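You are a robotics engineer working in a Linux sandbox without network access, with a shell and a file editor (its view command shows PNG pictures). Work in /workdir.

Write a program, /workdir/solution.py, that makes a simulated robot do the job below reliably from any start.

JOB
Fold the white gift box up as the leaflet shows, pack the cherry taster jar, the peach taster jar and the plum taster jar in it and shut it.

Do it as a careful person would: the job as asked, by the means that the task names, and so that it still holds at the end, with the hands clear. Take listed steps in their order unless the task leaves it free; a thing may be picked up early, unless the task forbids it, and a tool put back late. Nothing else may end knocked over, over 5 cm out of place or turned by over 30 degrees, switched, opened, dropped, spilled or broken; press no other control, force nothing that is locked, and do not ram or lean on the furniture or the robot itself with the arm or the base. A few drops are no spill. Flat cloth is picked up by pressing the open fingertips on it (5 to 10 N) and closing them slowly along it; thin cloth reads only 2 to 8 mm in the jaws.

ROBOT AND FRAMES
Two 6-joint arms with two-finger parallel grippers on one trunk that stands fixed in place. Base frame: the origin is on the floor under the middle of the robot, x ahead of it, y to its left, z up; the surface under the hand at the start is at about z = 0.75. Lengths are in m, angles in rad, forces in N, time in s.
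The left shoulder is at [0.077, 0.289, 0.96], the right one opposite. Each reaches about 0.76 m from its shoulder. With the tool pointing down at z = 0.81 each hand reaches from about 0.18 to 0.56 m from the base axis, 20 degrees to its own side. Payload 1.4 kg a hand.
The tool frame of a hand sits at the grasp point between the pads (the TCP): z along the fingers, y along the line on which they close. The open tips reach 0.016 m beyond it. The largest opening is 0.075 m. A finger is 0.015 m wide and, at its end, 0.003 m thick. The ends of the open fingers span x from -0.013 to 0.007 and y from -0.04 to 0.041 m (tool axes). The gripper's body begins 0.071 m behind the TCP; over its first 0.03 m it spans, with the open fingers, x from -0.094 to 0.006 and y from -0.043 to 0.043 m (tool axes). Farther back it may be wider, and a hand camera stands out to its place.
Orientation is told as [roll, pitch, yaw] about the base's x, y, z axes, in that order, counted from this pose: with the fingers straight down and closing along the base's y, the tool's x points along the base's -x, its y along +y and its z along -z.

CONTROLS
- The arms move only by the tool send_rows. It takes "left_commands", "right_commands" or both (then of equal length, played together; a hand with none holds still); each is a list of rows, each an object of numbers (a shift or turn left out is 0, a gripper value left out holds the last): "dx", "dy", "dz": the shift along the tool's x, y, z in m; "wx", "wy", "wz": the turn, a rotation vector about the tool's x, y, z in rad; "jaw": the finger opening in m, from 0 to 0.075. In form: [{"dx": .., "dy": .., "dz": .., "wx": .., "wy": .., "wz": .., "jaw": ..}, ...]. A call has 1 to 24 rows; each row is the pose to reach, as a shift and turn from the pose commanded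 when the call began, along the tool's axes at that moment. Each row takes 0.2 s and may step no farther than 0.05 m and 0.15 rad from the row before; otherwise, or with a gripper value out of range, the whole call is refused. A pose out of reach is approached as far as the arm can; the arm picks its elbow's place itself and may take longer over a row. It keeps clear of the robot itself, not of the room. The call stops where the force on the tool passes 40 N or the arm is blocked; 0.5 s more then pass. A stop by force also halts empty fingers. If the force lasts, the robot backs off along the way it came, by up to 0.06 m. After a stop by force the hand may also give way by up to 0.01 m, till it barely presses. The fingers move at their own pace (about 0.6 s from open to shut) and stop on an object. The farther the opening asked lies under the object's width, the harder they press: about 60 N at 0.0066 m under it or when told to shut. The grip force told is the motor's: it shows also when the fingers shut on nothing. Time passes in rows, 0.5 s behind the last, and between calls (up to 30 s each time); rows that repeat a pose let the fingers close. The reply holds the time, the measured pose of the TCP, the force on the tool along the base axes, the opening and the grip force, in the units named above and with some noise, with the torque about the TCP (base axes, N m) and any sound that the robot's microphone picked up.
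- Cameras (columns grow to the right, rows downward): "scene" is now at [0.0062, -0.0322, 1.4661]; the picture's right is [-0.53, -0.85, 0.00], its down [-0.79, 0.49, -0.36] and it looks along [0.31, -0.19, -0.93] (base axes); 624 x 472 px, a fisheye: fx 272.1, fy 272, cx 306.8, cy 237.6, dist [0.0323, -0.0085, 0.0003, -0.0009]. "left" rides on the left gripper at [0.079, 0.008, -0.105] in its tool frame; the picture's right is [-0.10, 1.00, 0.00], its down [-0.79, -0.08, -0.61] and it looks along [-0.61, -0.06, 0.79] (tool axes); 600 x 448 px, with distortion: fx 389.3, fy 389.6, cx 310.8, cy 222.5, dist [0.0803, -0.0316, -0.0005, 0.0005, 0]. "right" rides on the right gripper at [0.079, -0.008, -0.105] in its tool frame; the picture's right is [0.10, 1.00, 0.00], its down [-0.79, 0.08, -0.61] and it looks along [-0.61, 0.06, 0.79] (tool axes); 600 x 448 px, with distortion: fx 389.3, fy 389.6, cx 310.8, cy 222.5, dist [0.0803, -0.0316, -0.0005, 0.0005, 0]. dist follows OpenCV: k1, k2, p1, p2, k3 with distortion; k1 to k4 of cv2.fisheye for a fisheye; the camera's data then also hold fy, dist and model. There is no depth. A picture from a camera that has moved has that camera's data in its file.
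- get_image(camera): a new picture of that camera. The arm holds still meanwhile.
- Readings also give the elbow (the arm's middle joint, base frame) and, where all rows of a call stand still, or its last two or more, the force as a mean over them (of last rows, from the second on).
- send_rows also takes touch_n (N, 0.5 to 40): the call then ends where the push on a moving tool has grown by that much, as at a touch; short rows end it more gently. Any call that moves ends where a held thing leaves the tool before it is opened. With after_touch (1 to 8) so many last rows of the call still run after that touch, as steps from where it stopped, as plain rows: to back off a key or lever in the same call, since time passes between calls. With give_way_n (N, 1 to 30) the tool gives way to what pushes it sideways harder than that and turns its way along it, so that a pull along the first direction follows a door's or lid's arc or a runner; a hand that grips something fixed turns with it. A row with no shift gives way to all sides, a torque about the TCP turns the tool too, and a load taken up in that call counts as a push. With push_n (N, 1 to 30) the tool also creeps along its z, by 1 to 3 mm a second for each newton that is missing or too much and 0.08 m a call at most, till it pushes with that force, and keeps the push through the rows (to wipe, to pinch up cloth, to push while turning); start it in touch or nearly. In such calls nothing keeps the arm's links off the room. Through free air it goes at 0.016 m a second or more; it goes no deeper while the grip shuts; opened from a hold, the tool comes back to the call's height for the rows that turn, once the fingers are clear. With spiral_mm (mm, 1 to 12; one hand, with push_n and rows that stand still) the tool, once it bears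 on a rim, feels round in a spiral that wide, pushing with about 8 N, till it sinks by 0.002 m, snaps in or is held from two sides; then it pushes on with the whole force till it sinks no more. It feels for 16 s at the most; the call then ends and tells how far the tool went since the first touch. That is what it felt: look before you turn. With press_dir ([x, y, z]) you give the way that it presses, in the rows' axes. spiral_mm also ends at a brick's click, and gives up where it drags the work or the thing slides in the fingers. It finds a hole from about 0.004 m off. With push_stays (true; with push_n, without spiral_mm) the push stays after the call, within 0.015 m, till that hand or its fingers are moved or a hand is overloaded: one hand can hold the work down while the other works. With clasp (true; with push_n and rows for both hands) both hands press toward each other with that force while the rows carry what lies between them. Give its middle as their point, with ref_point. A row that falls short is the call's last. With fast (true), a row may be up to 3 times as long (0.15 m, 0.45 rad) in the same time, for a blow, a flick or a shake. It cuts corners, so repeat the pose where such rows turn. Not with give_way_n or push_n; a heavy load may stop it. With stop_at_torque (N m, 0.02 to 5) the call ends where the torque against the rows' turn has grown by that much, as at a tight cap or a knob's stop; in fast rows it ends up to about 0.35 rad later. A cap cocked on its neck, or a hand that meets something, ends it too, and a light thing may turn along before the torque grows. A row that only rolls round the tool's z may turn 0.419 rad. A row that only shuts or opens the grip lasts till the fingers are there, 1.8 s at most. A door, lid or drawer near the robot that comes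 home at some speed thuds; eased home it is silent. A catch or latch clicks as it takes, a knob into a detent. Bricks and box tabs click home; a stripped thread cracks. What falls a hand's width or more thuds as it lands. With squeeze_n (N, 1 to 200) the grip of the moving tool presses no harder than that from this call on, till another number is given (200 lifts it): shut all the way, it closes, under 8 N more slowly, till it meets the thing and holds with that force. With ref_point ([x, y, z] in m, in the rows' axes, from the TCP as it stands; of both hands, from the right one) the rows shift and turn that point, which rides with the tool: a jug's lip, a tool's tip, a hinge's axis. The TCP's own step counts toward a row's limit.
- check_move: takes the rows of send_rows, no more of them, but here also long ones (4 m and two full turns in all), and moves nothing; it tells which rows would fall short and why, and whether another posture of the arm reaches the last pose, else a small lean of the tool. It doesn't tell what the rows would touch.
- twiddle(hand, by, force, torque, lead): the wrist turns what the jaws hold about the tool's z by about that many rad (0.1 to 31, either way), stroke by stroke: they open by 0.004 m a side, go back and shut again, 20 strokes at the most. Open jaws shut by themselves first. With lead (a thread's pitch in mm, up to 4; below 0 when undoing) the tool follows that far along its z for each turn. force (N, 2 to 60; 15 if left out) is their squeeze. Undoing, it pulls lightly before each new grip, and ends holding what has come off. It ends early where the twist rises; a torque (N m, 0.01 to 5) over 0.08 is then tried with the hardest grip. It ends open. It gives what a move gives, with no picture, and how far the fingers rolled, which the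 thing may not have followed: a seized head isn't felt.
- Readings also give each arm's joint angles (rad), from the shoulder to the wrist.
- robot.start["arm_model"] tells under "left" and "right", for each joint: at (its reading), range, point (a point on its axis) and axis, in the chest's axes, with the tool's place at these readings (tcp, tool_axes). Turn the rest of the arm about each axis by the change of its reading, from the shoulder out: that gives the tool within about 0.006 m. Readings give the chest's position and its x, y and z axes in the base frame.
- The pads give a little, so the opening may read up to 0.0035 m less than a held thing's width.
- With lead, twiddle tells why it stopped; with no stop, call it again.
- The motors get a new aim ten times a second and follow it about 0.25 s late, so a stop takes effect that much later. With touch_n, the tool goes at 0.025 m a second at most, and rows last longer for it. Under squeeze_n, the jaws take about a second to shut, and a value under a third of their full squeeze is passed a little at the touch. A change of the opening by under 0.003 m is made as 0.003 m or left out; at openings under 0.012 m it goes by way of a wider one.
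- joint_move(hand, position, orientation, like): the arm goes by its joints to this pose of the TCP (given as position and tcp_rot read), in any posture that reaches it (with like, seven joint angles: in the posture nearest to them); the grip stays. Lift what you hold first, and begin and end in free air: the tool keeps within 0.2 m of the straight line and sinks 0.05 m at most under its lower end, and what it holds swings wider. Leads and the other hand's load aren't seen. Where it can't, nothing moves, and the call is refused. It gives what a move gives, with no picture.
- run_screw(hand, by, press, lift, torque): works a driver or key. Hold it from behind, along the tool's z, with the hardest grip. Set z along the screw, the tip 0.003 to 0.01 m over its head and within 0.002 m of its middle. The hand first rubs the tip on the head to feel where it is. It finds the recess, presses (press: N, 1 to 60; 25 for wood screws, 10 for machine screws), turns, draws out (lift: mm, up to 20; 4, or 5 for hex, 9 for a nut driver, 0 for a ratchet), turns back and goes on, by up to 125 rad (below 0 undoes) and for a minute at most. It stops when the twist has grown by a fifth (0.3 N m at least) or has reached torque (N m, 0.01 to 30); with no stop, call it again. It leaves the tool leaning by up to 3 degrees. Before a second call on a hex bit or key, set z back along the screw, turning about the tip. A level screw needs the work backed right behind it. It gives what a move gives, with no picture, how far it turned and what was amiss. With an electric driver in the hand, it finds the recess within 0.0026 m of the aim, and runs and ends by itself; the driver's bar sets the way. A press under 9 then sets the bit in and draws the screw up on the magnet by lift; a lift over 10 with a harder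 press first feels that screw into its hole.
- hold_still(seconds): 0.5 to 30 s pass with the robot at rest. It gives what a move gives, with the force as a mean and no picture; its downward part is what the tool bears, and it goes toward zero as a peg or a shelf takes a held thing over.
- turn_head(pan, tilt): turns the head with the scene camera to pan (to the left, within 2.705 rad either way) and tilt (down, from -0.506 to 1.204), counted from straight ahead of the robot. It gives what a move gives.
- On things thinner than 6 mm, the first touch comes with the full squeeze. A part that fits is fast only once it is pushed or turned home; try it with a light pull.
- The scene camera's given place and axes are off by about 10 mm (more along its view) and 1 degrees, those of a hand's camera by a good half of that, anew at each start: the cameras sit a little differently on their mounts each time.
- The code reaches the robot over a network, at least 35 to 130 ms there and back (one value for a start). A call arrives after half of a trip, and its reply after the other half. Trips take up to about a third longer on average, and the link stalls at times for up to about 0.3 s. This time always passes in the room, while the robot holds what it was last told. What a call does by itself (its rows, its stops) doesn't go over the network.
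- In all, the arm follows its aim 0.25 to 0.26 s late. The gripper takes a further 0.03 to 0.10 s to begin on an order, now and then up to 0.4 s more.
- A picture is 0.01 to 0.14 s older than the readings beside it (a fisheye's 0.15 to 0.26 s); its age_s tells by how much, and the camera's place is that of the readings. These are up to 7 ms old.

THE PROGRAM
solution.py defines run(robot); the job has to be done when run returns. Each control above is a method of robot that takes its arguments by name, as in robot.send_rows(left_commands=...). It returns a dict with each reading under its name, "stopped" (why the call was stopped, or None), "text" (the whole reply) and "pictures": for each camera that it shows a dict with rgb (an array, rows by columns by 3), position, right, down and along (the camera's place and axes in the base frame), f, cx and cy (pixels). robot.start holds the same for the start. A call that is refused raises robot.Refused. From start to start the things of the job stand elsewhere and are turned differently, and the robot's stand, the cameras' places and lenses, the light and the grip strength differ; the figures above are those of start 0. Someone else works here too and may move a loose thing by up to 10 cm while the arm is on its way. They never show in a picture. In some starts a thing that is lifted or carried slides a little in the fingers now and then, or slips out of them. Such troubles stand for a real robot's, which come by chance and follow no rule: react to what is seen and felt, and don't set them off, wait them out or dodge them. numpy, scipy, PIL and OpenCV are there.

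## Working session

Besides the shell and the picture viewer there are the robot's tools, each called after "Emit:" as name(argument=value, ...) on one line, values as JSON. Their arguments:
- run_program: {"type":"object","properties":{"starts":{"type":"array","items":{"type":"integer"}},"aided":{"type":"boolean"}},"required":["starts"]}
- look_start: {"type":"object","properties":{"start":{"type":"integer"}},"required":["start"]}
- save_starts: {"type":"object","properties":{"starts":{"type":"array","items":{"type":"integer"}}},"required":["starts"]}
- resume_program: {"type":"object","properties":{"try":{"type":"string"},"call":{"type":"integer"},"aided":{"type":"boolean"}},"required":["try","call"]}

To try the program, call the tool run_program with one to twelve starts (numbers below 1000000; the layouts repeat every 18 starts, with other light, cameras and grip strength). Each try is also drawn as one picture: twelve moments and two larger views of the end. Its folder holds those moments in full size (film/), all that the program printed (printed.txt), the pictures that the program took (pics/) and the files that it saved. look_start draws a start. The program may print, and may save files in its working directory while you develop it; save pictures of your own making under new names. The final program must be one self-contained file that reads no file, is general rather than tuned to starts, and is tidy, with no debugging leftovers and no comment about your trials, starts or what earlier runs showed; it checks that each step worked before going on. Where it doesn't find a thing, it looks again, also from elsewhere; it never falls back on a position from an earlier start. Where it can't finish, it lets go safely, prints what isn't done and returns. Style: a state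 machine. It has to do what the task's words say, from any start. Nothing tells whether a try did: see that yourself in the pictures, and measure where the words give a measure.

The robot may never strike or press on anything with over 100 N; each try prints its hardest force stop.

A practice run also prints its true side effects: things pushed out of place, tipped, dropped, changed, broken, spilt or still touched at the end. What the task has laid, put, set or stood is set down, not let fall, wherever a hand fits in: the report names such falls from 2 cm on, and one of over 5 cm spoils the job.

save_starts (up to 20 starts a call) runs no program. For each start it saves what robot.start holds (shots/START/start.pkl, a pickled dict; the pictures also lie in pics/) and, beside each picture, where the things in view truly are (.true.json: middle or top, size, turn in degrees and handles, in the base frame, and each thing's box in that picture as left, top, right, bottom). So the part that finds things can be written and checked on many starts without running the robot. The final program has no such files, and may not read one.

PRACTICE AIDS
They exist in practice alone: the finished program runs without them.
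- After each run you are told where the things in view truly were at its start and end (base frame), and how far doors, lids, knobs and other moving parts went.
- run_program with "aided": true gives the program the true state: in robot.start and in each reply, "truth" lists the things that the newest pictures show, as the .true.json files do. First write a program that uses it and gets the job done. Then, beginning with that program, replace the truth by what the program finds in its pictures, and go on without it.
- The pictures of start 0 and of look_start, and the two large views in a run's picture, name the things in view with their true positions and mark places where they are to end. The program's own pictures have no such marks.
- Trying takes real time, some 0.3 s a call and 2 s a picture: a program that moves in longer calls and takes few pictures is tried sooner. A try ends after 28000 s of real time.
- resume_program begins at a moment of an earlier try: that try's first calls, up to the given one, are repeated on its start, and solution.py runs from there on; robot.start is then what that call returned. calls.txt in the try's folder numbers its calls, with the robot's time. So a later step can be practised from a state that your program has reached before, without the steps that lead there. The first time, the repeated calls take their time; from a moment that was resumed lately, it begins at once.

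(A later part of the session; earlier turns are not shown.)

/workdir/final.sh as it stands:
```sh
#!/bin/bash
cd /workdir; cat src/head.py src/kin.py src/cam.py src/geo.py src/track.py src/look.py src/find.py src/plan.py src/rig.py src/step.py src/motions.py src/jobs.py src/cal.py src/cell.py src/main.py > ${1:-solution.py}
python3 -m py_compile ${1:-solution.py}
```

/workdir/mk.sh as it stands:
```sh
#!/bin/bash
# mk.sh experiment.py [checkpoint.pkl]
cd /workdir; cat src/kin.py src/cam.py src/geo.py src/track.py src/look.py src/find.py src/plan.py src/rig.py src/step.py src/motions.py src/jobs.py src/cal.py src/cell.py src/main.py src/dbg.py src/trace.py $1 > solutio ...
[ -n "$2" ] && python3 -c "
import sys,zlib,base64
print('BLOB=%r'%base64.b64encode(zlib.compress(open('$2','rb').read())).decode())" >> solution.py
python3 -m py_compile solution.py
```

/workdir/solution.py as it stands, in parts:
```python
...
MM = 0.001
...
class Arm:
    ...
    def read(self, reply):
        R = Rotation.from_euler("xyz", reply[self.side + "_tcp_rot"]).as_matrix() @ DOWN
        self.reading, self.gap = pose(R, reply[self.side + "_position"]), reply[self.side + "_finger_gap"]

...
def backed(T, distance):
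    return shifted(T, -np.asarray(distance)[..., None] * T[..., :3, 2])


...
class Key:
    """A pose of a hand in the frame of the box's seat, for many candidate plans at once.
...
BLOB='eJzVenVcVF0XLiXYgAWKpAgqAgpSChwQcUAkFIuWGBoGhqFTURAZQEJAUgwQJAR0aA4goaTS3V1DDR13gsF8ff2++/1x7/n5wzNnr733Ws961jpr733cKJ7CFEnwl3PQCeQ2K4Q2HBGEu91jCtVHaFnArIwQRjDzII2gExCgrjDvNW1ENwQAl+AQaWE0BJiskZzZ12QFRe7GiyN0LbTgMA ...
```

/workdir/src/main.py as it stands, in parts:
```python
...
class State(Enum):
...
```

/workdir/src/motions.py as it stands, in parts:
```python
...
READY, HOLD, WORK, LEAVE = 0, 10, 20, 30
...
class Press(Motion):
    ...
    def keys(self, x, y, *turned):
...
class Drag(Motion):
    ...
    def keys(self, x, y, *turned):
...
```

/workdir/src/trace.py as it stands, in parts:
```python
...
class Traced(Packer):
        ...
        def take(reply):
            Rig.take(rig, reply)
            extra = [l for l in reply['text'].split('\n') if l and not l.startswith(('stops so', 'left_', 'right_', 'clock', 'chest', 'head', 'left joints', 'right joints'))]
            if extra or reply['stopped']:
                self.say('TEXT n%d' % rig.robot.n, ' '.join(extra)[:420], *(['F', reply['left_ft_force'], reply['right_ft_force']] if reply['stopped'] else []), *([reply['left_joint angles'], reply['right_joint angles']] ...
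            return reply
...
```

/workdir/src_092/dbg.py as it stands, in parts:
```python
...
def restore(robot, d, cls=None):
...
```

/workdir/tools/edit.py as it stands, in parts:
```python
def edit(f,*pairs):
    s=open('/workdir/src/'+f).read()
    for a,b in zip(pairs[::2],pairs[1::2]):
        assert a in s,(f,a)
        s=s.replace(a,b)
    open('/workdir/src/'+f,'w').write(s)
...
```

Emit:
run_program(starts=[149,153,156,161], aided=true)

```text
start 149: the program ran to its end; ended at 609 s after 218 calls; force stops 0; side effects: none; picture: runs/095_start149/film.png
truly, at the start (base frame, m): white gift box middle [0.33, 0.211, 0.751], turned -83.0 degrees; cherry taster jar middle [0.422, -0.318, 0.773], turned -15.0 degrees; white gift box inside top [0.334, 0.212, 0.753], turned -83.0 degrees; peach taster jar middle [0.443, -0.24, 0.773], turned -15.0 degrees; plum taster jar middle [0.464, -0.163, 0.773], turned -15.0 degrees; white gift box right outer wall middle [0.344, 0.088, 0.751], turned to -0.0 degrees (shut 90.0, open 0.0); white gift box right front ear middle [0.263, 0.091, 0.751], turned to -0.0 degrees (shut 90.0, open 0.0); white gift box right wall top middle [0.348, 0.055, 0.751], turned to -0.0 degrees (shut 90.0, open 0.0); white gift box right inner wall middle [0.352, 0.022, 0.751], turned to -0.0 degrees (shut 90.0, open 0.0); white gift box front wall middle [0.249, 0.202, 0.751], turned to 0.0 degrees (shut 90.0, open 0.0); white gift box right back ear middle [0.423, 0.109, 0.751], turned to 0.0 degrees (shut 90.0, open 0.0); white gift box back wall middle [0.412, 0.221, 0.751], turned to -0.0 degrees (shut 90.0, open 0.0); taster jar tray middle [0.443, -0.24, 0.755], turned -15.0 degrees; white gift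 box right lid wing middle [0.504, 0.126, 0.751], turned to 0.0 degrees (shut 90.0, open 0.0); white gift box lid middle [0.492, 0.23, 0.751], turned to -0.0 degrees (shut 90.0, open 0.0); white gift box left front ear middle [0.238, 0.314, 0.751], turned to -0.0 degrees (shut 90.0, open 0.0)
truly, at the end (base frame, m): white gift box middle [0.33, 0.211, 0.751], turned -83.0 degrees; cherry taster jar middle [0.402, -0.315, 0.773], turned -80.0 degrees; white gift box inside top [0.334, 0.212, 0.753], turned -83.0 degrees; peach taster jar middle [0.322, -0.24, 0.769], turned -98.0 degrees; plum taster jar middle [0.341, -0.15, 0.769], turned -20.0 degrees; taster jar tray middle [0.443, -0.24, 0.755], turned -15.0 degrees; white gift box left inner wall middle [0.309, 0.401, 0.751], turned to -0.0 degrees (shut 90.0, open 0.0); white gift box left wall top middle [0.312, 0.368, 0.751], turned to -0.0 degrees (shut 90.0, open 0.0); white gift box left outer wall middle [0.316, 0.335, 0.751], turned to -0.0 degrees (shut 90.0, open 0.0); white gift box left front ear middle [0.238, 0.314, 0.751], turned to -0.0 degrees (shut 90.0, open 0.0); white gift box right inner wall middle [0.352, 0.022, 0.751], turned to -0.0 degrees (shut 90.0, open 0.0); white gift box left back ear middle [0.398, 0.332, 0.751], turned to 0.0 degrees (shut 90.0, open 0.0); white gift box right wall top middle [0.348, 0.055, 0.751], turned to -0.0 degrees (shut 90.0, open 0.0); white gift box front wall middle [0.249, 0.202, 0.751], turned to 0.0 degrees (shut 90.0, open 0.0); white gift box left lid wing middle [0.48, 0.333, 0.751], turned to 0.0 degrees (shut 90.0, open 0.0); white gift box right outer wall middle [0.344, 0.088, 0.751], turned to -0.0 degrees (shut 90.0, open 0.0)
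truly, parts that move: white gift box right outer wall turns from 90 (shut) to 0 (open) degrees: -0 at the start, -0 to -0 on the way, -0 at the end; white gift box right front ear turns from 90 (shut) to 0 (open) degrees: -0 at the start, -0 to -0 on the way, -0 at the end; white gift box right wall top turns from 90 (shut) to 0 (open) degrees: -0 at the start, -0 to -0 on the way, -0 at the end; white gift box right inner wall turns from 90 (shut) to 0 (open) degrees: -0 at the start, -0 to -0 on the way, -0 at the end; white gift box front wall turns from 90 (shut) to 0 (open) degrees: 0 at the start, 0 to 0 on the way, 0 at the end; white gift box right back ear turns from 90 (shut) to 0 (open) degrees: 0 at the start, 0 to 0 on the way, 0 at the end; white gift box back wall turns from 90 (shut) to 0 (open) degrees: -0 at the start, -0 to -0 on the way, -0 at the end; white gift box right lid wing turns from 90 (shut) to 0 (open) degrees: 0 at the start, 0 to 0 on the way, 0 at the end
peach [0.424, -0.217, 0.775] 90 -> [0.322, -0.24, 0.769] 0 est [ 0.314 -0.241  0.75 ] rightings 1 troubles 0 t 161
cherry [0.395, -0.287, 0.775] 90 -> [0.402, -0.315, 0.773] 0 est [ 0.395 -0.318  0.754] rightings 1 troubles 0 t 98
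plum [0.357, -0.149, 0.771] 90 -> [0.341, -0.15, 0.769] 0 est [ 0.333 -0.151  0.75 ] rightings 1 troubles 0 t 101

start 153: the program ran to its end; ended at 479 s after 170 calls; force stops 0; side effects: none; picture: runs/095_start153/film.png
truly, at the start (base frame, m): white gift box middle [0.397, 0.162, 0.751], turned -102.0 degrees; cherry taster jar middle [0.483, -0.069, 0.773], turned -125.0 degrees; white gift box inside top [0.401, 0.161, 0.753], turned -102.0 degrees; peach taster jar middle [0.549, -0.116, 0.773], turned -125.0 degrees; plum taster jar middle [0.614, -0.162, 0.773], turned -125.0 degrees; white gift box front wall middle [0.317, 0.179, 0.751], turned to 0.0 degrees (shut 90.0, open 0.0); white gift box left front ear middle [0.341, 0.289, 0.751], turned to -0.0 degrees (shut 90.0, open 0.0); white gift box left outer wall middle [0.422, 0.283, 0.751], turned to -0.0 degrees (shut 90.0, open 0.0); white gift box left wall top middle [0.429, 0.317, 0.751], turned to -0.0 degrees (shut 90.0, open 0.0); white gift box right front ear middle [0.295, 0.069, 0.751], turned to -0.0 degrees (shut 90.0, open 0.0); white gift box back wall middle [0.477, 0.145, 0.751], turned to -0.0 degrees (shut 90.0, open 0.0); white gift box left back ear middle [0.499, 0.256, 0.751], turned to 0.0 degrees (shut 90.0, open 0.0); white gift box left inner wall middle [0.436, 0.349, 0.751], turned to -0.0 degrees (shut 90.0, open 0.0); white gift box right outer wall middle [0.371, 0.041, 0.751], turned to -0.0 degrees (shut 90.0, open 0.0); white gift box right wall top middle [0.364, 0.008, 0.751], turned to -0.0 degrees (shut 90.0, open 0.0); white gift box right back ear middle [0.453, 0.035, 0.751], turned to 0.0 degrees (shut 90.0, open 0.0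)
truly, at the end (base frame, m): white gift box middle [0.41, 0.156, 0.752], turned -95.0 degrees; cherry taster jar middle [0.495, -0.092, 0.775], turned 130.0 degrees; white gift box inside top [0.414, 0.156, 0.753], turned -95.0 degrees; peach taster jar middle [0.567, -0.239, 0.773], turned -170.0 degrees; plum taster jar middle [0.62, -0.196, 0.774], turned -120.0 degrees; taster jar tray middle [0.551, -0.141, 0.757], turned -150.0 degrees; white gift box left front ear middle [0.341, 0.276, 0.752], turned to 0.0 degrees (shut 90.0, open 0.0); white gift box left inner wall middle [0.428, 0.346, 0.752], turned to 0.0 degrees (shut 90.0, open 0.0); white gift box left wall top middle [0.425, 0.314, 0.752], turned to 0.0 degrees (shut 90.0, open 0.0); white gift box left outer wall middle [0.422, 0.28, 0.752], turned to 0.0 degrees (shut 90.0, open 0.0); white gift box right inner wall middle [0.392, -0.034, 0.752], turned to -0.0 degrees (shut 90.0, open 0.0); white gift box right lid wing middle [0.562, 0.037, 0.752], turned to 0.0 degrees (shut 90.0, open 0.0); white gift box right wall top middle [0.395, -0.001, 0.752], turned to -0.0 degrees (shut 90.0, open 0.0); white gift box front wall middle [0.329, 0.164, 0.752], turned to 0.0 degrees (shut 90.0, open 0.0); white gift box right back ear middle [0.48, 0.037, 0.752], turned to 0.0 degrees (shut 90.0, open 0.0); white gift box left back ear middle [0.501, 0.261, 0.752], turned to 0.0 degrees (shut 90.0, open 0.0)
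truly, parts that move: white gift box front wall turns from 90 (shut) to 0 (open) degrees: 0 at the start, 0 to 0 on the way, 0 at the end; white gift box left front ear turns from 90 (shut) to 0 (open) degrees: -0 at the start, -0 to -0 on the way, 0 at the end; white gift box left outer wall turns from 90 (shut) to 0 (open) degrees: -0 at the start, -0 to -0 on the way, 0 at the end; white gift box left wall top turns from 90 (shut) to 0 (open) degrees: -0 at the start, -0 to -0 on the way, 0 at the end; white gift box right front ear turns from 90 (shut) to 0 (open) degrees: -0 at the start, -0 to -0 on the way, 0 at the end; white gift box back wall turns from 90 (shut) to 0 (open) degrees: -0 at the start, -0 to 0.1 on the way, 0.1 at the end; white gift box left back ear turns from 90 (shut) to 0 (open) degrees: 0 at the start, 0 to 0 on the way, 0 at the end; white gift box left inner wall turns from 90 (shut) to 0 (open) degrees: -0 at the start, -0 to -0 on the way, 0 at the end
cherry [0.483, -0.177, 0.771] 90 -> [0.495, -0.093, 0.775] 1 est [ 0.498 -0.078  0.754] rightings 1 troubles 0 t 104
 joints[hand][0], choice.keys[hand][0].jaw, keep_other=False)
    ~~~~~~~~~~~^^^^^^^^^^^^^^^^^^^^^^^^^^^^^^^^^^^^^^^^^^^^^^^^^^^^^^^^^^^^^^^^^^^^^^^^^^^^^^^^
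  File "solution.py", line 2170, in travel
    raise Trouble("the %s arm is held up" % arm.side)
<run_path>.Trouble: the right arm is held up

peach [0.55, -0.219, 0.776] 91 -> [0.567, -0.239, 0.773] 1 est [ 0.573 -0.223  0.75 ] rightings 1 troubles 0 t 105

start 156: the program ran to its end; ended at 700 s after 238 calls; force stops 0; side effects: none; picture: runs/095_start156/film.png
truly, at the start (base frame, m): white gift box middle [0.473, 0.141, 0.751], turned -50.0 degrees; cherry taster jar middle [0.306, -0.165, 0.773], turned -83.0 degrees; white gift box inside top [0.476, 0.144, 0.753], turned -50.0 degrees; peach taster jar middle [0.385, -0.156, 0.773], turned -83.0 degrees; plum taster jar middle [0.465, -0.146, 0.773], turned -83.0 degrees; taster jar tray middle [0.385, -0.156, 0.755], turned -83.0 degrees; white gift box left front ear middle [0.339, 0.175, 0.751], turned to -0.0 degrees (shut 90.0, open 0.0); white gift box front wall middle [0.411, 0.088, 0.751], turned to 0.0 degrees (shut 90.0, open 0.0); white gift box left outer wall middle [0.393, 0.236, 0.751], turned to -0.0 degrees (shut 90.0, open 0.0); white gift box left wall top middle [0.371, 0.262, 0.751], turned to -0.0 degrees (shut 90.0, open 0.0); white gift box left inner wall middle [0.349, 0.287, 0.751], turned to -0.0 degrees (shut 90.0, open 0.0); white gift box right front ear middle [0.485, 0.003, 0.751], turned to -0.0 degrees (shut 90.0, open 0.0); white gift box left back ear middle [0.462, 0.279, 0.751], turned to 0.0 degrees (shut 90.0, open 0.0); white gift box back wall middle [0.536, 0.195, 0.751], turned to -0.0 degrees (shut 90.0, open 0.0); white gift box right outer wall middle [0.553, 0.047, 0.751], turned to -0.0 degrees (shut 90.0, open 0.0);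 white gift box right wall top middle [0.575, 0.021, 0.751], turned to -0.0 degrees (shut 90.0, open 0.0)
truly, at the end (base frame, m): white gift box middle [0.473, 0.141, 0.751], turned -50.0 degrees; cherry taster jar middle [0.342, -0.299, 0.769], turned 159.0 degrees; white gift box inside top [0.476, 0.144, 0.753], turned -50.0 degrees; peach taster jar middle [0.295, -0.168, 0.773], turned -152.0 degrees; plum taster jar middle [0.569, -0.301, 0.769], turned -140.0 degrees; spray bottle trigger middle [0.8, -0.449, 0.847], turned to -0.0 degrees (shut 0.0, open 20.0); taster jar tray middle [0.385, -0.156, 0.755], turned -83.0 degrees; white gift box left inner wall middle [0.349, 0.287, 0.751], turned to -0.0 degrees (shut 90.0, open 0.0); spray bottle middle [0.8, -0.485, 0.757], turned -90.0 degrees; white gift box left wall top middle [0.371, 0.262, 0.751], turned to -0.0 degrees (shut 90.0, open 0.0); plastic pitcher middle [0.7, -0.644, 0.722], turned -100.0 degrees; white gift box left outer wall middle [0.393, 0.236, 0.751], turned to -0.0 degrees (shut 90.0, open 0.0); white gift box left back ear middle [0.462, 0.279, 0.751], turned to 0.0 degrees (shut 90.0, open 0.0); white gift box left front ear middle [0.339, 0.175, 0.751], turned to -0.0 degrees (shut 90.0, open 0.0); white gift box right inner wall middle [0.597, -0.004, 0.751], turned to -0.0 degrees (shut 90.0, open 0.0); white gift box left lid wing middle [0.529, 0.326, 0.751], turned to 0.0 degrees (shut 90.0, open 0.0)
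truly, parts that move: white gift box left front ear turns from 90 (shut) to 0 (open) degrees: -0 at the start, -0 to -0 on the way, -0 at the end; white gift box front wall turns from 90 (shut) to 0 (open) degrees: 0 at the start, 0 to 0 on the way, 0 at the end; white gift box left outer wall turns from 90 (shut) to 0 (open) degrees: -0 at the start, -0 to -0 on the way, -0 at the end; white gift box left wall top turns from 90 (shut) to 0 (open) degrees: -0 at the start, -0 to -0 on the way, -0 at the end; white gift box left inner wall turns from 90 (shut) to 0 (open) degrees: -0 at the start, -0 to -0 on the way, -0 at the end; white gift box right front ear turns from 90 (shut) to 0 (open) degrees: -0 at the start, -0 to -0 on the way, -0 at the end; white gift box left back ear turns from 90 (shut) to 0 (open) degrees: 0 at the start, 0 to 0 on the way, 0 at the end; white gift box back wall turns from 90 (shut) to 0 (open) degrees: -0 at the start, -0 to -0 on the way, -0 at the end
cherry [0.326, -0.273, 0.771] 90 -> [0.342, -0.299, 0.769] 0 est [ 0.337 -0.296  0.75 ] rightings 1 troubles 0 t 215
peach [0.303, -0.263, 0.771] 90 -> [0.295, -0.168, 0.773] 0 est [ 0.289 -0.166  0.754] rightings 1 troubles 0 t 124
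plum [0.528, -0.234, 0.771] 90 -> [0.569, -0.301, 0.769] 0 est [ 0.563 -0.299  0.75 ] rightings 1 troubles 0 t 106

start 161: the program ran to its end; ended at 653 s after 233 calls; force stops 0; side effects: none; picture: runs/095_start161/film.png
truly, at the start (base frame, m): white gift box middle [0.381, 0.237, 0.751], turned -129.0 degrees; cherry taster jar middle [0.333, -0.125, 0.773], turned -104.0 degrees; white gift box inside top [0.384, 0.234, 0.753], turned -129.0 degrees; peach taster jar middle [0.411, -0.145, 0.773], turned -104.0 degrees; plum taster jar middle [0.488, -0.165, 0.773], turned -104.0 degrees; white gift box right outer wall middle [0.303, 0.14, 0.751], turned to -0.0 degrees (shut 90.0, open 0.0); white gift box right wall top middle [0.282, 0.114, 0.751], turned to -0.0 degrees (shut 90.0, open 0.0); white gift box right inner wall middle [0.261, 0.088, 0.751], turned to -0.0 degrees (shut 90.0, open 0.0); white gift box right front ear middle [0.247, 0.199, 0.751], turned to -0.0 degrees (shut 90.0, open 0.0); white gift box right back ear middle [0.373, 0.099, 0.751], turned to 0.0 degrees (shut 90.0, open 0.0); taster jar tray middle [0.411, -0.145, 0.755], turned -104.0 degrees; white gift box front wall middle [0.317, 0.288, 0.751], turned to 0.0 degrees (shut 90.0, open 0.0); white gift box back wall middle [0.445, 0.185, 0.751], turned to -0.0 degrees (shut 90.0, open 0.0); white gift box right lid wing middle [0.442, 0.054, 0.751], turned to 0.0 degrees (shut 90.0, open 0.0); white gift box lid middle [0.507, 0.135, 0.751], turned to -0.0 degrees (shut 90.0, open 0.0); white gift box left outer wall middle [0.458, 0.334, 0.751], turned to -0.0 degrees (shut 90.0, open 0.0)
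truly, at the end (base frame, m): white gift box middle [0.381, 0.237, 0.751], turned -129.0 degrees; cherry taster jar middle [0.292, -0.289, 0.769], turned -139.0 degrees; white gift box inside top [0.384, 0.234, 0.753], turned -129.0 degrees; peach taster jar middle [0.335, -0.106, 0.773], turned 167.0 degrees; plum taster jar middle [0.459, -0.28, 0.769], turned 108.0 degrees; taster jar tray middle [0.411, -0.145, 0.755], turned -104.0 degrees; white gift box right lid wing middle [0.442, 0.054, 0.751], turned to 0.0 degrees (shut 90.0, open 0.0); white gift box left front ear middle [0.388, 0.375, 0.751], turned to -0.0 degrees (shut 90.0, open 0.0); white gift box front wall middle [0.317, 0.288, 0.751], turned to 0.0 degrees (shut 90.0, open 0.0); white gift box right back ear middle [0.373, 0.099, 0.751], turned to 0.0 degrees (shut 90.0, open 0.0); white gift box right inner wall middle [0.261, 0.088, 0.751], turned to -0.0 degrees (shut 90.0, open 0.0); white gift box right wall top middle [0.282, 0.114, 0.751], turned to -0.0 degrees (shut 90.0, open 0.0); white gift box right front ear middle [0.247, 0.199, 0.751], turned to -0.0 degrees (shut 90.0, open 0.0); white gift box left outer wall middle [0.458, 0.334, 0.751], turned to -0.0 degrees (shut 90.0, open 0.0); white gift box left wall top middle [0.479, 0.36, 0.751], turned to -0.0 degrees (shut 90.0, open 0.0); white gift box right outer wall middle [0.303, 0.14, 0.751], turned to -0.0 degrees (shut 90.0, open 0.0)
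truly, parts that move: white gift box right outer wall turns from 90 (shut) to 0 (open) degrees: -0 at the start, -0 to -0 on the way, -0 at the end; white gift box right wall top turns from 90 (shut) to 0 (open) degrees: -0 at the start, -0 to -0 on the way, -0 at the end; white gift box right inner wall turns from 90 (shut) to 0 (open) degrees: -0 at the start, -0 to -0 on the way, -0 at the end; white gift box right front ear turns from 90 (shut) to 0 (open) degrees: -0 at the start, -0 to -0 on the way, -0 at the end; white gift box right back ear turns from 90 (shut) to 0 (open) degrees: 0 at the start, 0 to 0 on the way, 0 at the end; white gift box front wall turns from 90 (shut) to 0 (open) degrees: 0 at the start, 0 to 0 on the way, 0 at the end; white gift box back wall turns from 90 (shut) to 0 (open) degrees: -0 at the start, -0 to -0 on the way, -0 at the end; white gift box right lid wing turns from 90 (shut) to 0 (open) degrees: 0 at the start, 0 to 0 on the way, 0 at the end
plum [0.5, -0.289, 0.771] 90 -> [0.459, -0.28, 0.769] 0 est [ 0.462 -0.274  0.75 ] rightings 1 troubles 0 t 156
cherry [0.326, -0.277, 0.771] 90 -> [0.292, -0.289, 0.769] 0 est [ 0.293 -0.286  0.75 ] rightings 1 troubles 0 t 117
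peach [0.333, -0.105, 0.775] 90 -> [0.335, -0.106, 0.773] 0 est [ 0.332 -0.101  0.754] rightings 1 troubles 0 t 113
```

```bash
cd /workdir; W=230 python3 tools/log.py 095 153 0 500 -v | grep -v " jar \| lying\|   \. " | cut -c1-230 | head -30; grep -h " lying " runs/095_*/log.txt | awk '{ if ($6!="true") print "two looks:",$3,$7; else printf "%s ", $3 }' | tr '\n' ';' | cut -c1-900
cat > exp/e55.py <<'E'
def run(robot):
    c = restore(robot, BLOB, Traced)
    c.rig.robot.n = 546
    c.rig.take(robot.start)
    for arm in c.arms:
        arm.aim, arm.astray = arm.reading, True
    c.arms[0].jaw, c.wanted, c.missing = 0, "plum", True
    c.run(State.RECOVER)
E
./mk.sh exp/e55.py runs/092_start173/cp545.pkl
```

```text
0 -- SURVEY n0
4 -- CALIBRATE n4
147 cal  box(.396 .173 .750 y-101 t0) |  (397 162 y-102 t0)
147 -- PLAN n58
Not done: pack cherry jar; pack peach jar; pack plum jar
172 do Upend r -.01 -.10 -1.74 .80 1.42 -.23 .40 .17 -1.76
196 -- SEEK_JAR n72 cherry
234 -- SEEK_JAR n85 cherry
262 -- INSPECT n92
262 -- PLAN n92
262 P cherry: r 17 .24 cpu 5
262 -- RIGHT_JAR n92 cherry
270 do Upend r .01 .07 .01 .50 1.31 .86 .40 .17 -1.76
289 -- SEEK_JAR n104 cherry
301 -- INSPECT n108
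301 -- PLAN n108
Not done: pack cherry jar
345 do Upend r .06 -.09 -.93 .90 1.25 -.75 .40 .17 -1.76
369 -- SEEK_JAR n130 peach
405 -- SEEK_JAR n143 peach
431 -- INSPECT n150
431 -- PLAN n150
431 P peach: r 31 .13 cpu 4
431 -- RIGHT_JAR n150 peach
443 do Upend r .02 -.03 .36 .46 1.05 -.11 .40 .17 -1.76
463 -- SEEK_JAR n165 peach
475 -- INSPECT n169
475 -- PLAN n169
Not done: pack peach jar
two looks: 0.66 0.57;two looks: 0.45 true;two looks: 0.57 true;two looks: 0.53 true;two looks: 0.58 true;two looks: 0.58 true;two looks: 0.58 true;two looks: 0.66 0.81;two looks: 0.78 0.81;two looks: 0.69 0.75;two looks: 0.81 0.77;two looks: 0.72 0.80;two looks: 0.52 true;two looks: 0.47 true;two looks: 0.55 true;two looks: 0.53 true;two looks: 0.55 true;two looks: 0.50 true;two looks: 0.52 true;two looks: 0.57 true;two looks: 0.52 true;two looks: 0.52 true;two looks: 0.40 true;two looks: 0.53 true;two looks: 0.46 true;two looks: 0.51 true;two looks: 0.66 0.77;two looks: 0.54 true;two looks: 0.48 true;two looks: 0.57 true;two looks: 0.68 0.79;two looks: 0.77 0.79;two looks: 0.52 true;two looks: 0.50 true;two looks: 0.53 true;two looks: 0.52 true;two looks: 0.53 true;two looks: 0.50 true;two looks: 0.76 0.76;two looks: 0.61 true;two looks: 0.48 true;two looks: 0.73 0.76;two looks: 0.85 0.
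```

Emit:
resume_program(try="092_start173", call=546, aided=true)

```text
start 173: the program ran to its end; ended at 2028 s after 315 calls; force stops 0; side effects: none; picture: runs/096_start173/film.png
truly, at the start (base frame, m): white gift box middle [0.34, 0.17, 0.751], turned -64.0 degrees; cherry taster jar middle [0.503, -0.14, 0.773], turned 85.0 degrees; white gift box inside top [0.344, 0.171, 0.753], turned -64.0 degrees; peach taster jar middle [0.423, -0.134, 0.773], turned 85.0 degrees; plum taster jar middle [0.344, -0.127, 0.773], turned 85.0 degrees; white gift box front wall middle [0.267, 0.134, 0.751], turned to 0.0 degrees (shut 90.0, open 0.0); white gift box right front ear middle [0.317, 0.033, 0.751], turned to -0.0 degrees (shut 90.0, open 0.0); white gift box right outer wall middle [0.395, 0.058, 0.751], turned to -0.0 degrees (shut 90.0, open 0.0); white gift box back wall middle [0.414, 0.206, 0.751], turned to -0.0 degrees (shut 90.0, open 0.0); white gift box right wall top middle [0.41, 0.028, 0.751], turned to -0.0 degrees (shut 90.0, open 0.0); white gift box left front ear middle [0.218, 0.235, 0.751], turned to -0.0 degrees (shut 90.0, open 0.0); white gift box right back ear middle [0.462, 0.104, 0.751], turned to 0.0 degrees (shut 90.0, open 0.0); white gift box left outer wall middle [0.286, 0.281, 0.751], turned to -0.0 degrees (shut 90.0, open 0.0); white gift box right inner wall middle [0.424, -0.002, 0.751], turned to -0.0 degrees (shut 90.0, open 0.0); white gift box left back ear middle [0.363, 0.306, 0.751], turned to 0.0 degrees (shut 90.0, open 0.0); white gift box left wall top middle [0.271, 0.311, 0.751], turned to -0.0 degrees (shut 90.0, open 0.0)
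truly, at the end (base frame, m): white gift box middle [0.361, 0.059, 0.751], turned -83.0 degrees; white gift box left wall top middle [0.351, 0.148, 0.812], turned to 94.8 degrees (shut 90.0, open 0.0); white gift box left front ear middle [0.322, 0.145, 0.781], turned to 89.4 degrees (shut 90.0, open 0.0); white gift box left outer wall middle [0.35, 0.152, 0.782], turned to 89.6 degrees (shut 90.0, open 0.0); white gift box left inner wall middle [0.351, 0.145, 0.782], turned to 84.5 degrees (shut 90.0, open 0.0); white gift box left lid wing middle [0.353, 0.14, 0.788], turned to 90.9 degrees (shut 90.0, open 0.0); taster jar tray middle [0.422, -0.136, 0.755], turned 85.0 degrees; white gift box lid middle [0.361, 0.059, 0.81], turned to 91.4 degrees (shut 90.0, open 0.0); white gift box front wall middle [0.31, 0.053, 0.782], turned to 89.2 degrees (shut 90.0, open 0.0); white gift box tuck flap middle [0.313, 0.053, 0.781], turned to 88.2 degrees (shut 90.0, open 0.0)
truly, parts that move: white gift box front wall turns from 90 (shut) to 0 (open) degrees: 0 at the start, -0.1 to 158.7 on the way, 89.2 at the end; white gift box right front ear turns from 90 (shut) to 0 (open) degrees: -0 at the start, -70.6 to 168.2 on the way, 89.4 at the end; white gift box right outer wall turns from 90 (shut) to 0 (open) degrees: -0 at the start, -0 to 90.4 on the way, 89.6 at the end; white gift box back wall turns from 90 (shut) to 0 (open) degrees: -0 at the start, -0 to 145.4 on the way, 91.2 at the end; white gift box right wall top turns from 90 (shut) to 0 (open) degrees: -0 at the start, -0 to 99.1 on the way, 85.6 at the end; white gift box left front ear turns from 90 (shut) to 0 (open) degrees: -0 at the start, -70.6 to 171.8 on the way, 89.4 at the end; white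 gift box right back ear turns from 90 (shut) to 0 (open) degrees: 0 at the start, -8.7 to 147.5 on the way, 89.4 at the end; white gift box left outer wall turns from 90 (shut) to 0 (open) degrees: -0 at the start, -0 to 90.3 on the way, 89.6 at the end
END 2027 [] troubles 0 crashes 0
```

```bash
cd /workdir; rm -rf src_096; cp -r src src_096; W=150 python3 tools/log.py 096 173 1260 1620 | grep -v " jar plum \| L\.[0-9]" | head -30; cat tools/ends.py | head -20; python3 tools/ends.py 096 173; ./final.sh; python3 tools/lint.py solution.py | grep -v "unused local"; awk 'length>130' solution.py | wc -l; wc -l solution.py
```

```text
1266 TEXT n546 heard: thud stopped in row 8 (left hand): held thing left tool; commanded pose is now measured one F [3.6, -1.6, 1.1] [.7, -.5, .3]
1357 lying .72 (.536 -.065) h40 .76 (.537 -.066) h40 true [([.525, -.059, .771], 128.0, 90)]
1367 P plum: r 13 .10 cpu 16
1447 P plum: l 2 .86 cpu 2
1480 lying .71 (.505 -.037) h108 .73 (.505 -.039) h108 true [([.492, -.032, .771], -161.0, 90)]
1491 P plum: l 16 .78 cpu 10 -> (.43 .13 -30)
1532 P plum: l 6 .79 cpu 5
1592 P plum: l 4 .75 cpu 1
1614 P plum: l 4 .75 cpu 0
# python3 tools/ends.py RUN START... : hand pictures before and after the shutting
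import sys,glob,re,os,numpy as np,cv2
from PIL import Image
rows=[]
for s in sys.argv[2:]:
    fs=sorted(glob.glob(f'/workdir/runs/{sys.argv[1]}_start{s}/pics/*.png'),key=lambda g:int(re.findall(r'\d+',os.path.basename(g))[0]))
    hand=[f for f in fs if 'scene' not in f]
    back=int(os.environ.get('BACK',7))
    ims=[]
    for f in (hand[-back],hand[-2],hand[-1]):
        im=np.array(Image.open(f).convert('RGB'))[:380,50:550]
        im=cv2.resize(im,None,fx=0.8,fy=0.8,interpolation=cv2.INTER_AREA); cv2.putText(im,s+' '+os.path.basename(f),(3,14),0,0.5,(255,255,0),1); ims.append(im)
    rows.append(np.hstack(ims))
Image.fromarray(np.vstack(rows)).save('/workdir/view/a.png')
unused globals {'run', 'ear_step'}
unused attrs set() methods set()
1
2780 solution.py
```

View /workdir/view/a.png

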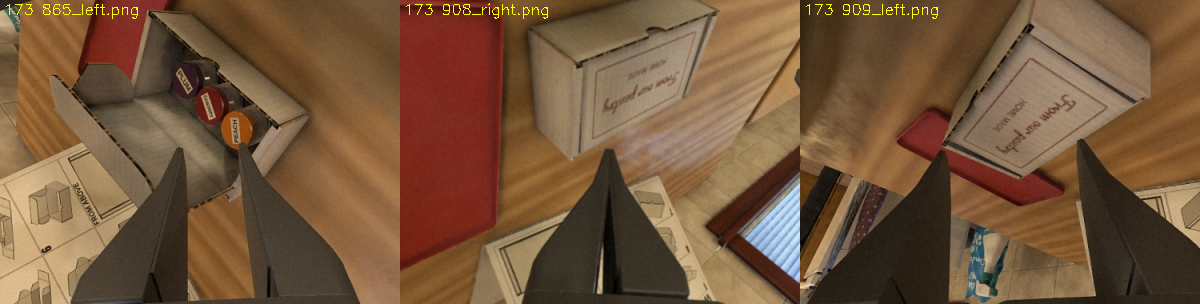

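```bash
cd /workdir && awk 'length>130 {print FILENAME": "FNR": "$0}' src/*.py && cat final.sh
```

```text
src/dbg.py: 6:     for _a, _b in (('front ear', 'front ear'), ('back ear', 'back ear'), ('outer wall', 'outer'), ('wall top', 'top'), ('inner wall', 'inner'), ('lid wing', 'wing')):
src/dbg.py: 29:     return Box(on_table(b['centre'][0], b['centre'][1], b['yaw'] * DEG), [TRUE.get(p.name, {'now': 0})['now'] * DEG for p in PANELS])
src/dbg.py: 41:     return s + ' box(%.3f %.3f %.3f y%d t%d)' % (*box.T[:3, 3], round(heading(box.T) / DEG), round(np.arccos(min(box.T[2, 2], 1)) / DEG))
src/dbg.py: 49:         s = '%s %d,%d,%d F %d,%d,%d g%d' % (arm.side[0], *np.round(apply(Bi @ arm.tool, TIP) * 1000), *np.round(Bi[:3, :3] @ arm.push()), round(arm.gap * 1000))
src/dbg.py: 73:     start = {k: v for k, v in c.rig.robot.start.items() if k in ('arm_model', 'chest axes', 'chest position') or k.startswith(('left_', 'right_'))}
src/dbg.py: 74:     start['pictures'] = {k: dict(v, rgb=np.zeros(v['rgb'].shape[:2]+(0,), np.uint8)) for k, v in c.rig.robot.start['pictures'].items()}
src/dbg.py: 75:     d = dict(start=start, n=c.rig.robot.n, arms=[(a.error, a.aim, a.jaw, a.reading, a.gap) for a in c.arms], scene=c.rig.scene_error, box=(c.box.T, c.box.angles),
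src/dbg.py: 76:              things=[(s.seat, s.half, s.top, s.radius) for s in c.things], table=c.table, jars=c.jars, true=dict(TRUE), more=more, packed=getattr(c, 'packed', {}),
src/dbg.py: 96:     c.clicked = {s for s in FOLDING if s.title in c.more.get('clicked', ()) or ('clicked' not in c.more and s.latches and not s.due(c.box))}
src/dbg.py: 97:     for p, v in zip(c.palettes.values(), d.get('palettes', ())): p.counts = np.frombuffer(zlib.decompress(v), np.float32).reshape(p.counts.shape).copy()
src/dbg.py: 102:     if not VERBOSE: return print('  %s cost %.0f room %.2f at %.2f %.2f %d' % (ch.arms[0].side[0], ch.cost, ch.room, *ch.x[-3:-1], ch.x[-1] / DEG))
src/dbg.py: 106:     out = ['%s cost %.1f room %.2f flaws %.1f seat %.1f' % (arms[0].side[0], ch.cost, ch.room, (flaws ** 2).sum(), cost_of(job.cell.seat_lack(seats))[0])]
src/dbg.py: 110:         if room.min() < limit: out.append('%d.%d %s %.1f' % (h, room.argmin() % len(ks), ['lee', 'aimlee', 'lag', 'table', 'jump'][room.argmin() // len(ks)], room.min()))
src/dbg.py: 121:             if r.min() < limit and (h == hand or r.min() < 0.6): out.append('%d.%d box(h%d) %.1f b%d' % (hand, i, h, r.min(), r.argmin()))
src/motions.py: 90:         return keys + [Key(WORK, T, 0, box, 0.6 * self.PRESS, rest=1), Key(LEAVE, T, 0, box), Key(LEAVE, backed(T, 50 * MM), 0, box)]
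src/trace.py: 16:     c.keep('look', shapes, expected=(expected.T, expected.angles), spread=spread, others=[b.angles for b in others], lost=anywhere, got=(r.box.T, r.box.angles))
src/trace.py: 21:         s = 'ERR %.0f %.0f y%.1f ' % (*(r.box.T[:2, 3] - tb.T[:2, 3]) * 1000, wrap(heading(r.box.T) - heading(tb.T)) / DEG) + ' '.join('%s%+d' % (short(p.name), v) for p, v in zip(PANELS, d) if abs(v) > 4)
src/trace.py: 45:             extra = [l for l in reply['text'].split('\n') if l and not l.startswith(('stops so', 'left_', 'right_', 'clock', 'chest', 'head', 'left joints', 'right joints'))]
src/trace.py: 47:                 self.say('TEXT n%d' % rig.robot.n, ' '.join(extra)[:420], *(['F', reply['left_ft_force'], reply['right_ft_force']] if reply['stopped'] else []), *([reply['left_joint angles'], reply['right_joint angles']] if 'would meet' in reply['text'] else []))
src/trace.py: 67:         self.say('--', state.name, 'n%d' % self.rig.robot.n, (self.step.title if state is State.FOLD else self.wanted if 'JAR' in state.name else ''))
src/trace.py: 84:             self.say('plan %s: %s cost %.0f room %.2f cpu %d' % (self.wanted or self.step.title, ch.arms[0].side[0], ch.cost, ch.room, CPU() - t),
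src/trace.py: 89:         sights = [(dict(s.sight.view.__dict__, rgb=cv2.imencode('.jpg', s.sight.view.rgb, [1, 97])[1]), s.sight.T, zlib.compress((s.sight.hidden > 0).tobytes())) for s in shapes]
src/trace.py: 91:         pickle.dump(dict(sights=sights, cams=cams, true=dict(TRUE), table=self.table, **more), open('%s%d.pkl' % (tag, self.rig.robot.n), 'wb'))
src/trace.py: 94:         self.say('do', '+'.join(type(m).__name__ for m in choice.job.motions), choice.arms[0].side[0], ' '.join('%.2f' % v if abs(v) < 10 else '%d' % v for v in choice.x))
src/trace.py: 126:             self.say('lying', *seen, 'true', [(t['centre'], t['yaw'], t['tilt']) for n, t in TRUE.items() if isinstance(n, str) and self.wanted in n and 'centre' in t])
#!/bin/bash
cd /workdir; cat src/head.py src/kin.py src/cam.py src/geo.py src/track.py src/look.py src/find.py src/plan.py src/rig.py src/step.py src/motions.py src/jobs.py src/cal.py src/cell.py src/main.py > ${1:-solution.py}
python3 -m py_compile ${1:-solution.py}
```

```bash
cd /workdir && python3 - <<'E'
exec(open('/workdir/tools/edit.py').read())
edit('motions.py', """        return keys + [Key(WORK, T, 0, box, 0.6 * self.PRESS, rest=1), Key(LEAVE, T, 0, box), Key(LEAVE, backed(T, 50 * MM), 0, box)]""",
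"""        keys.append(Key(WORK, T, 0, box, 0.6 * self.PRESS, rest=1))
        return keys + [Key(LEAVE, T, 0, box), Key(LEAVE, backed(T, 50 * MM), 0, box)]""")
E
sed -n 78,93p src/motions.py; ./final.sh; python3 tools/lint.py solution.py | grep -v "unused local"; awk 'length>130' solution.py | wc -l; wc solution.py; cp solution.py final_097.py; cp -r src src_097
```

```text
        return [rotate(stop, vec(x, y, HOVER)) + stop[:3, 3] for stop in self.stops]

    def keys(self, x, y, *turned):
        start, end, tips = np.array(turned[:3]), np.array(turned[3:]), self.track(x, y)
        length = norm(np.diff(tips, axis=0)).sum(0)[..., None]
        tips.append(tips[-1] + unit(tips[-1] - tips[-2]) * length * (0.12 + self.LAG / (length + self.LAG)))
        poses = [placed(tool_turn(*start + t * (end - start)), tip) for t, tip in zip(np.linspace(0, 1, len(tips)), tips)]
        boxes = [self.box.at(stop) for stop in self.stops + self.stops[-1:]]
        keys = [Key(READY, backed(poses[0], 50 * MM), 0, self.now),
                Key(HOLD, poses[0], 0, boxes[0], self.PRESS, speed=LANDING, rest=1)]
        for T, box, way in zip(poses[1:], boxes[1:], np.diff(tips, axis=0)):
            keys.append(Key(WORK, T, 0, box, 3.5 * way / (norm(way)[..., None] + 5 * MM) + self.PRESS, speed=0.05))
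        keys.append(Key(WORK, T, 0, box, 0.6 * self.PRESS, rest=1))
        return keys + [Key(LEAVE, T, 0, box), Key(LEAVE, backed(T, 50 * MM), 0, box)]

    def flaws(self, x, y, *turned):
unused globals {'ear_step', 'run'}
unused attrs set() methods set()
0
  2781  17966 139776 solution.py
```

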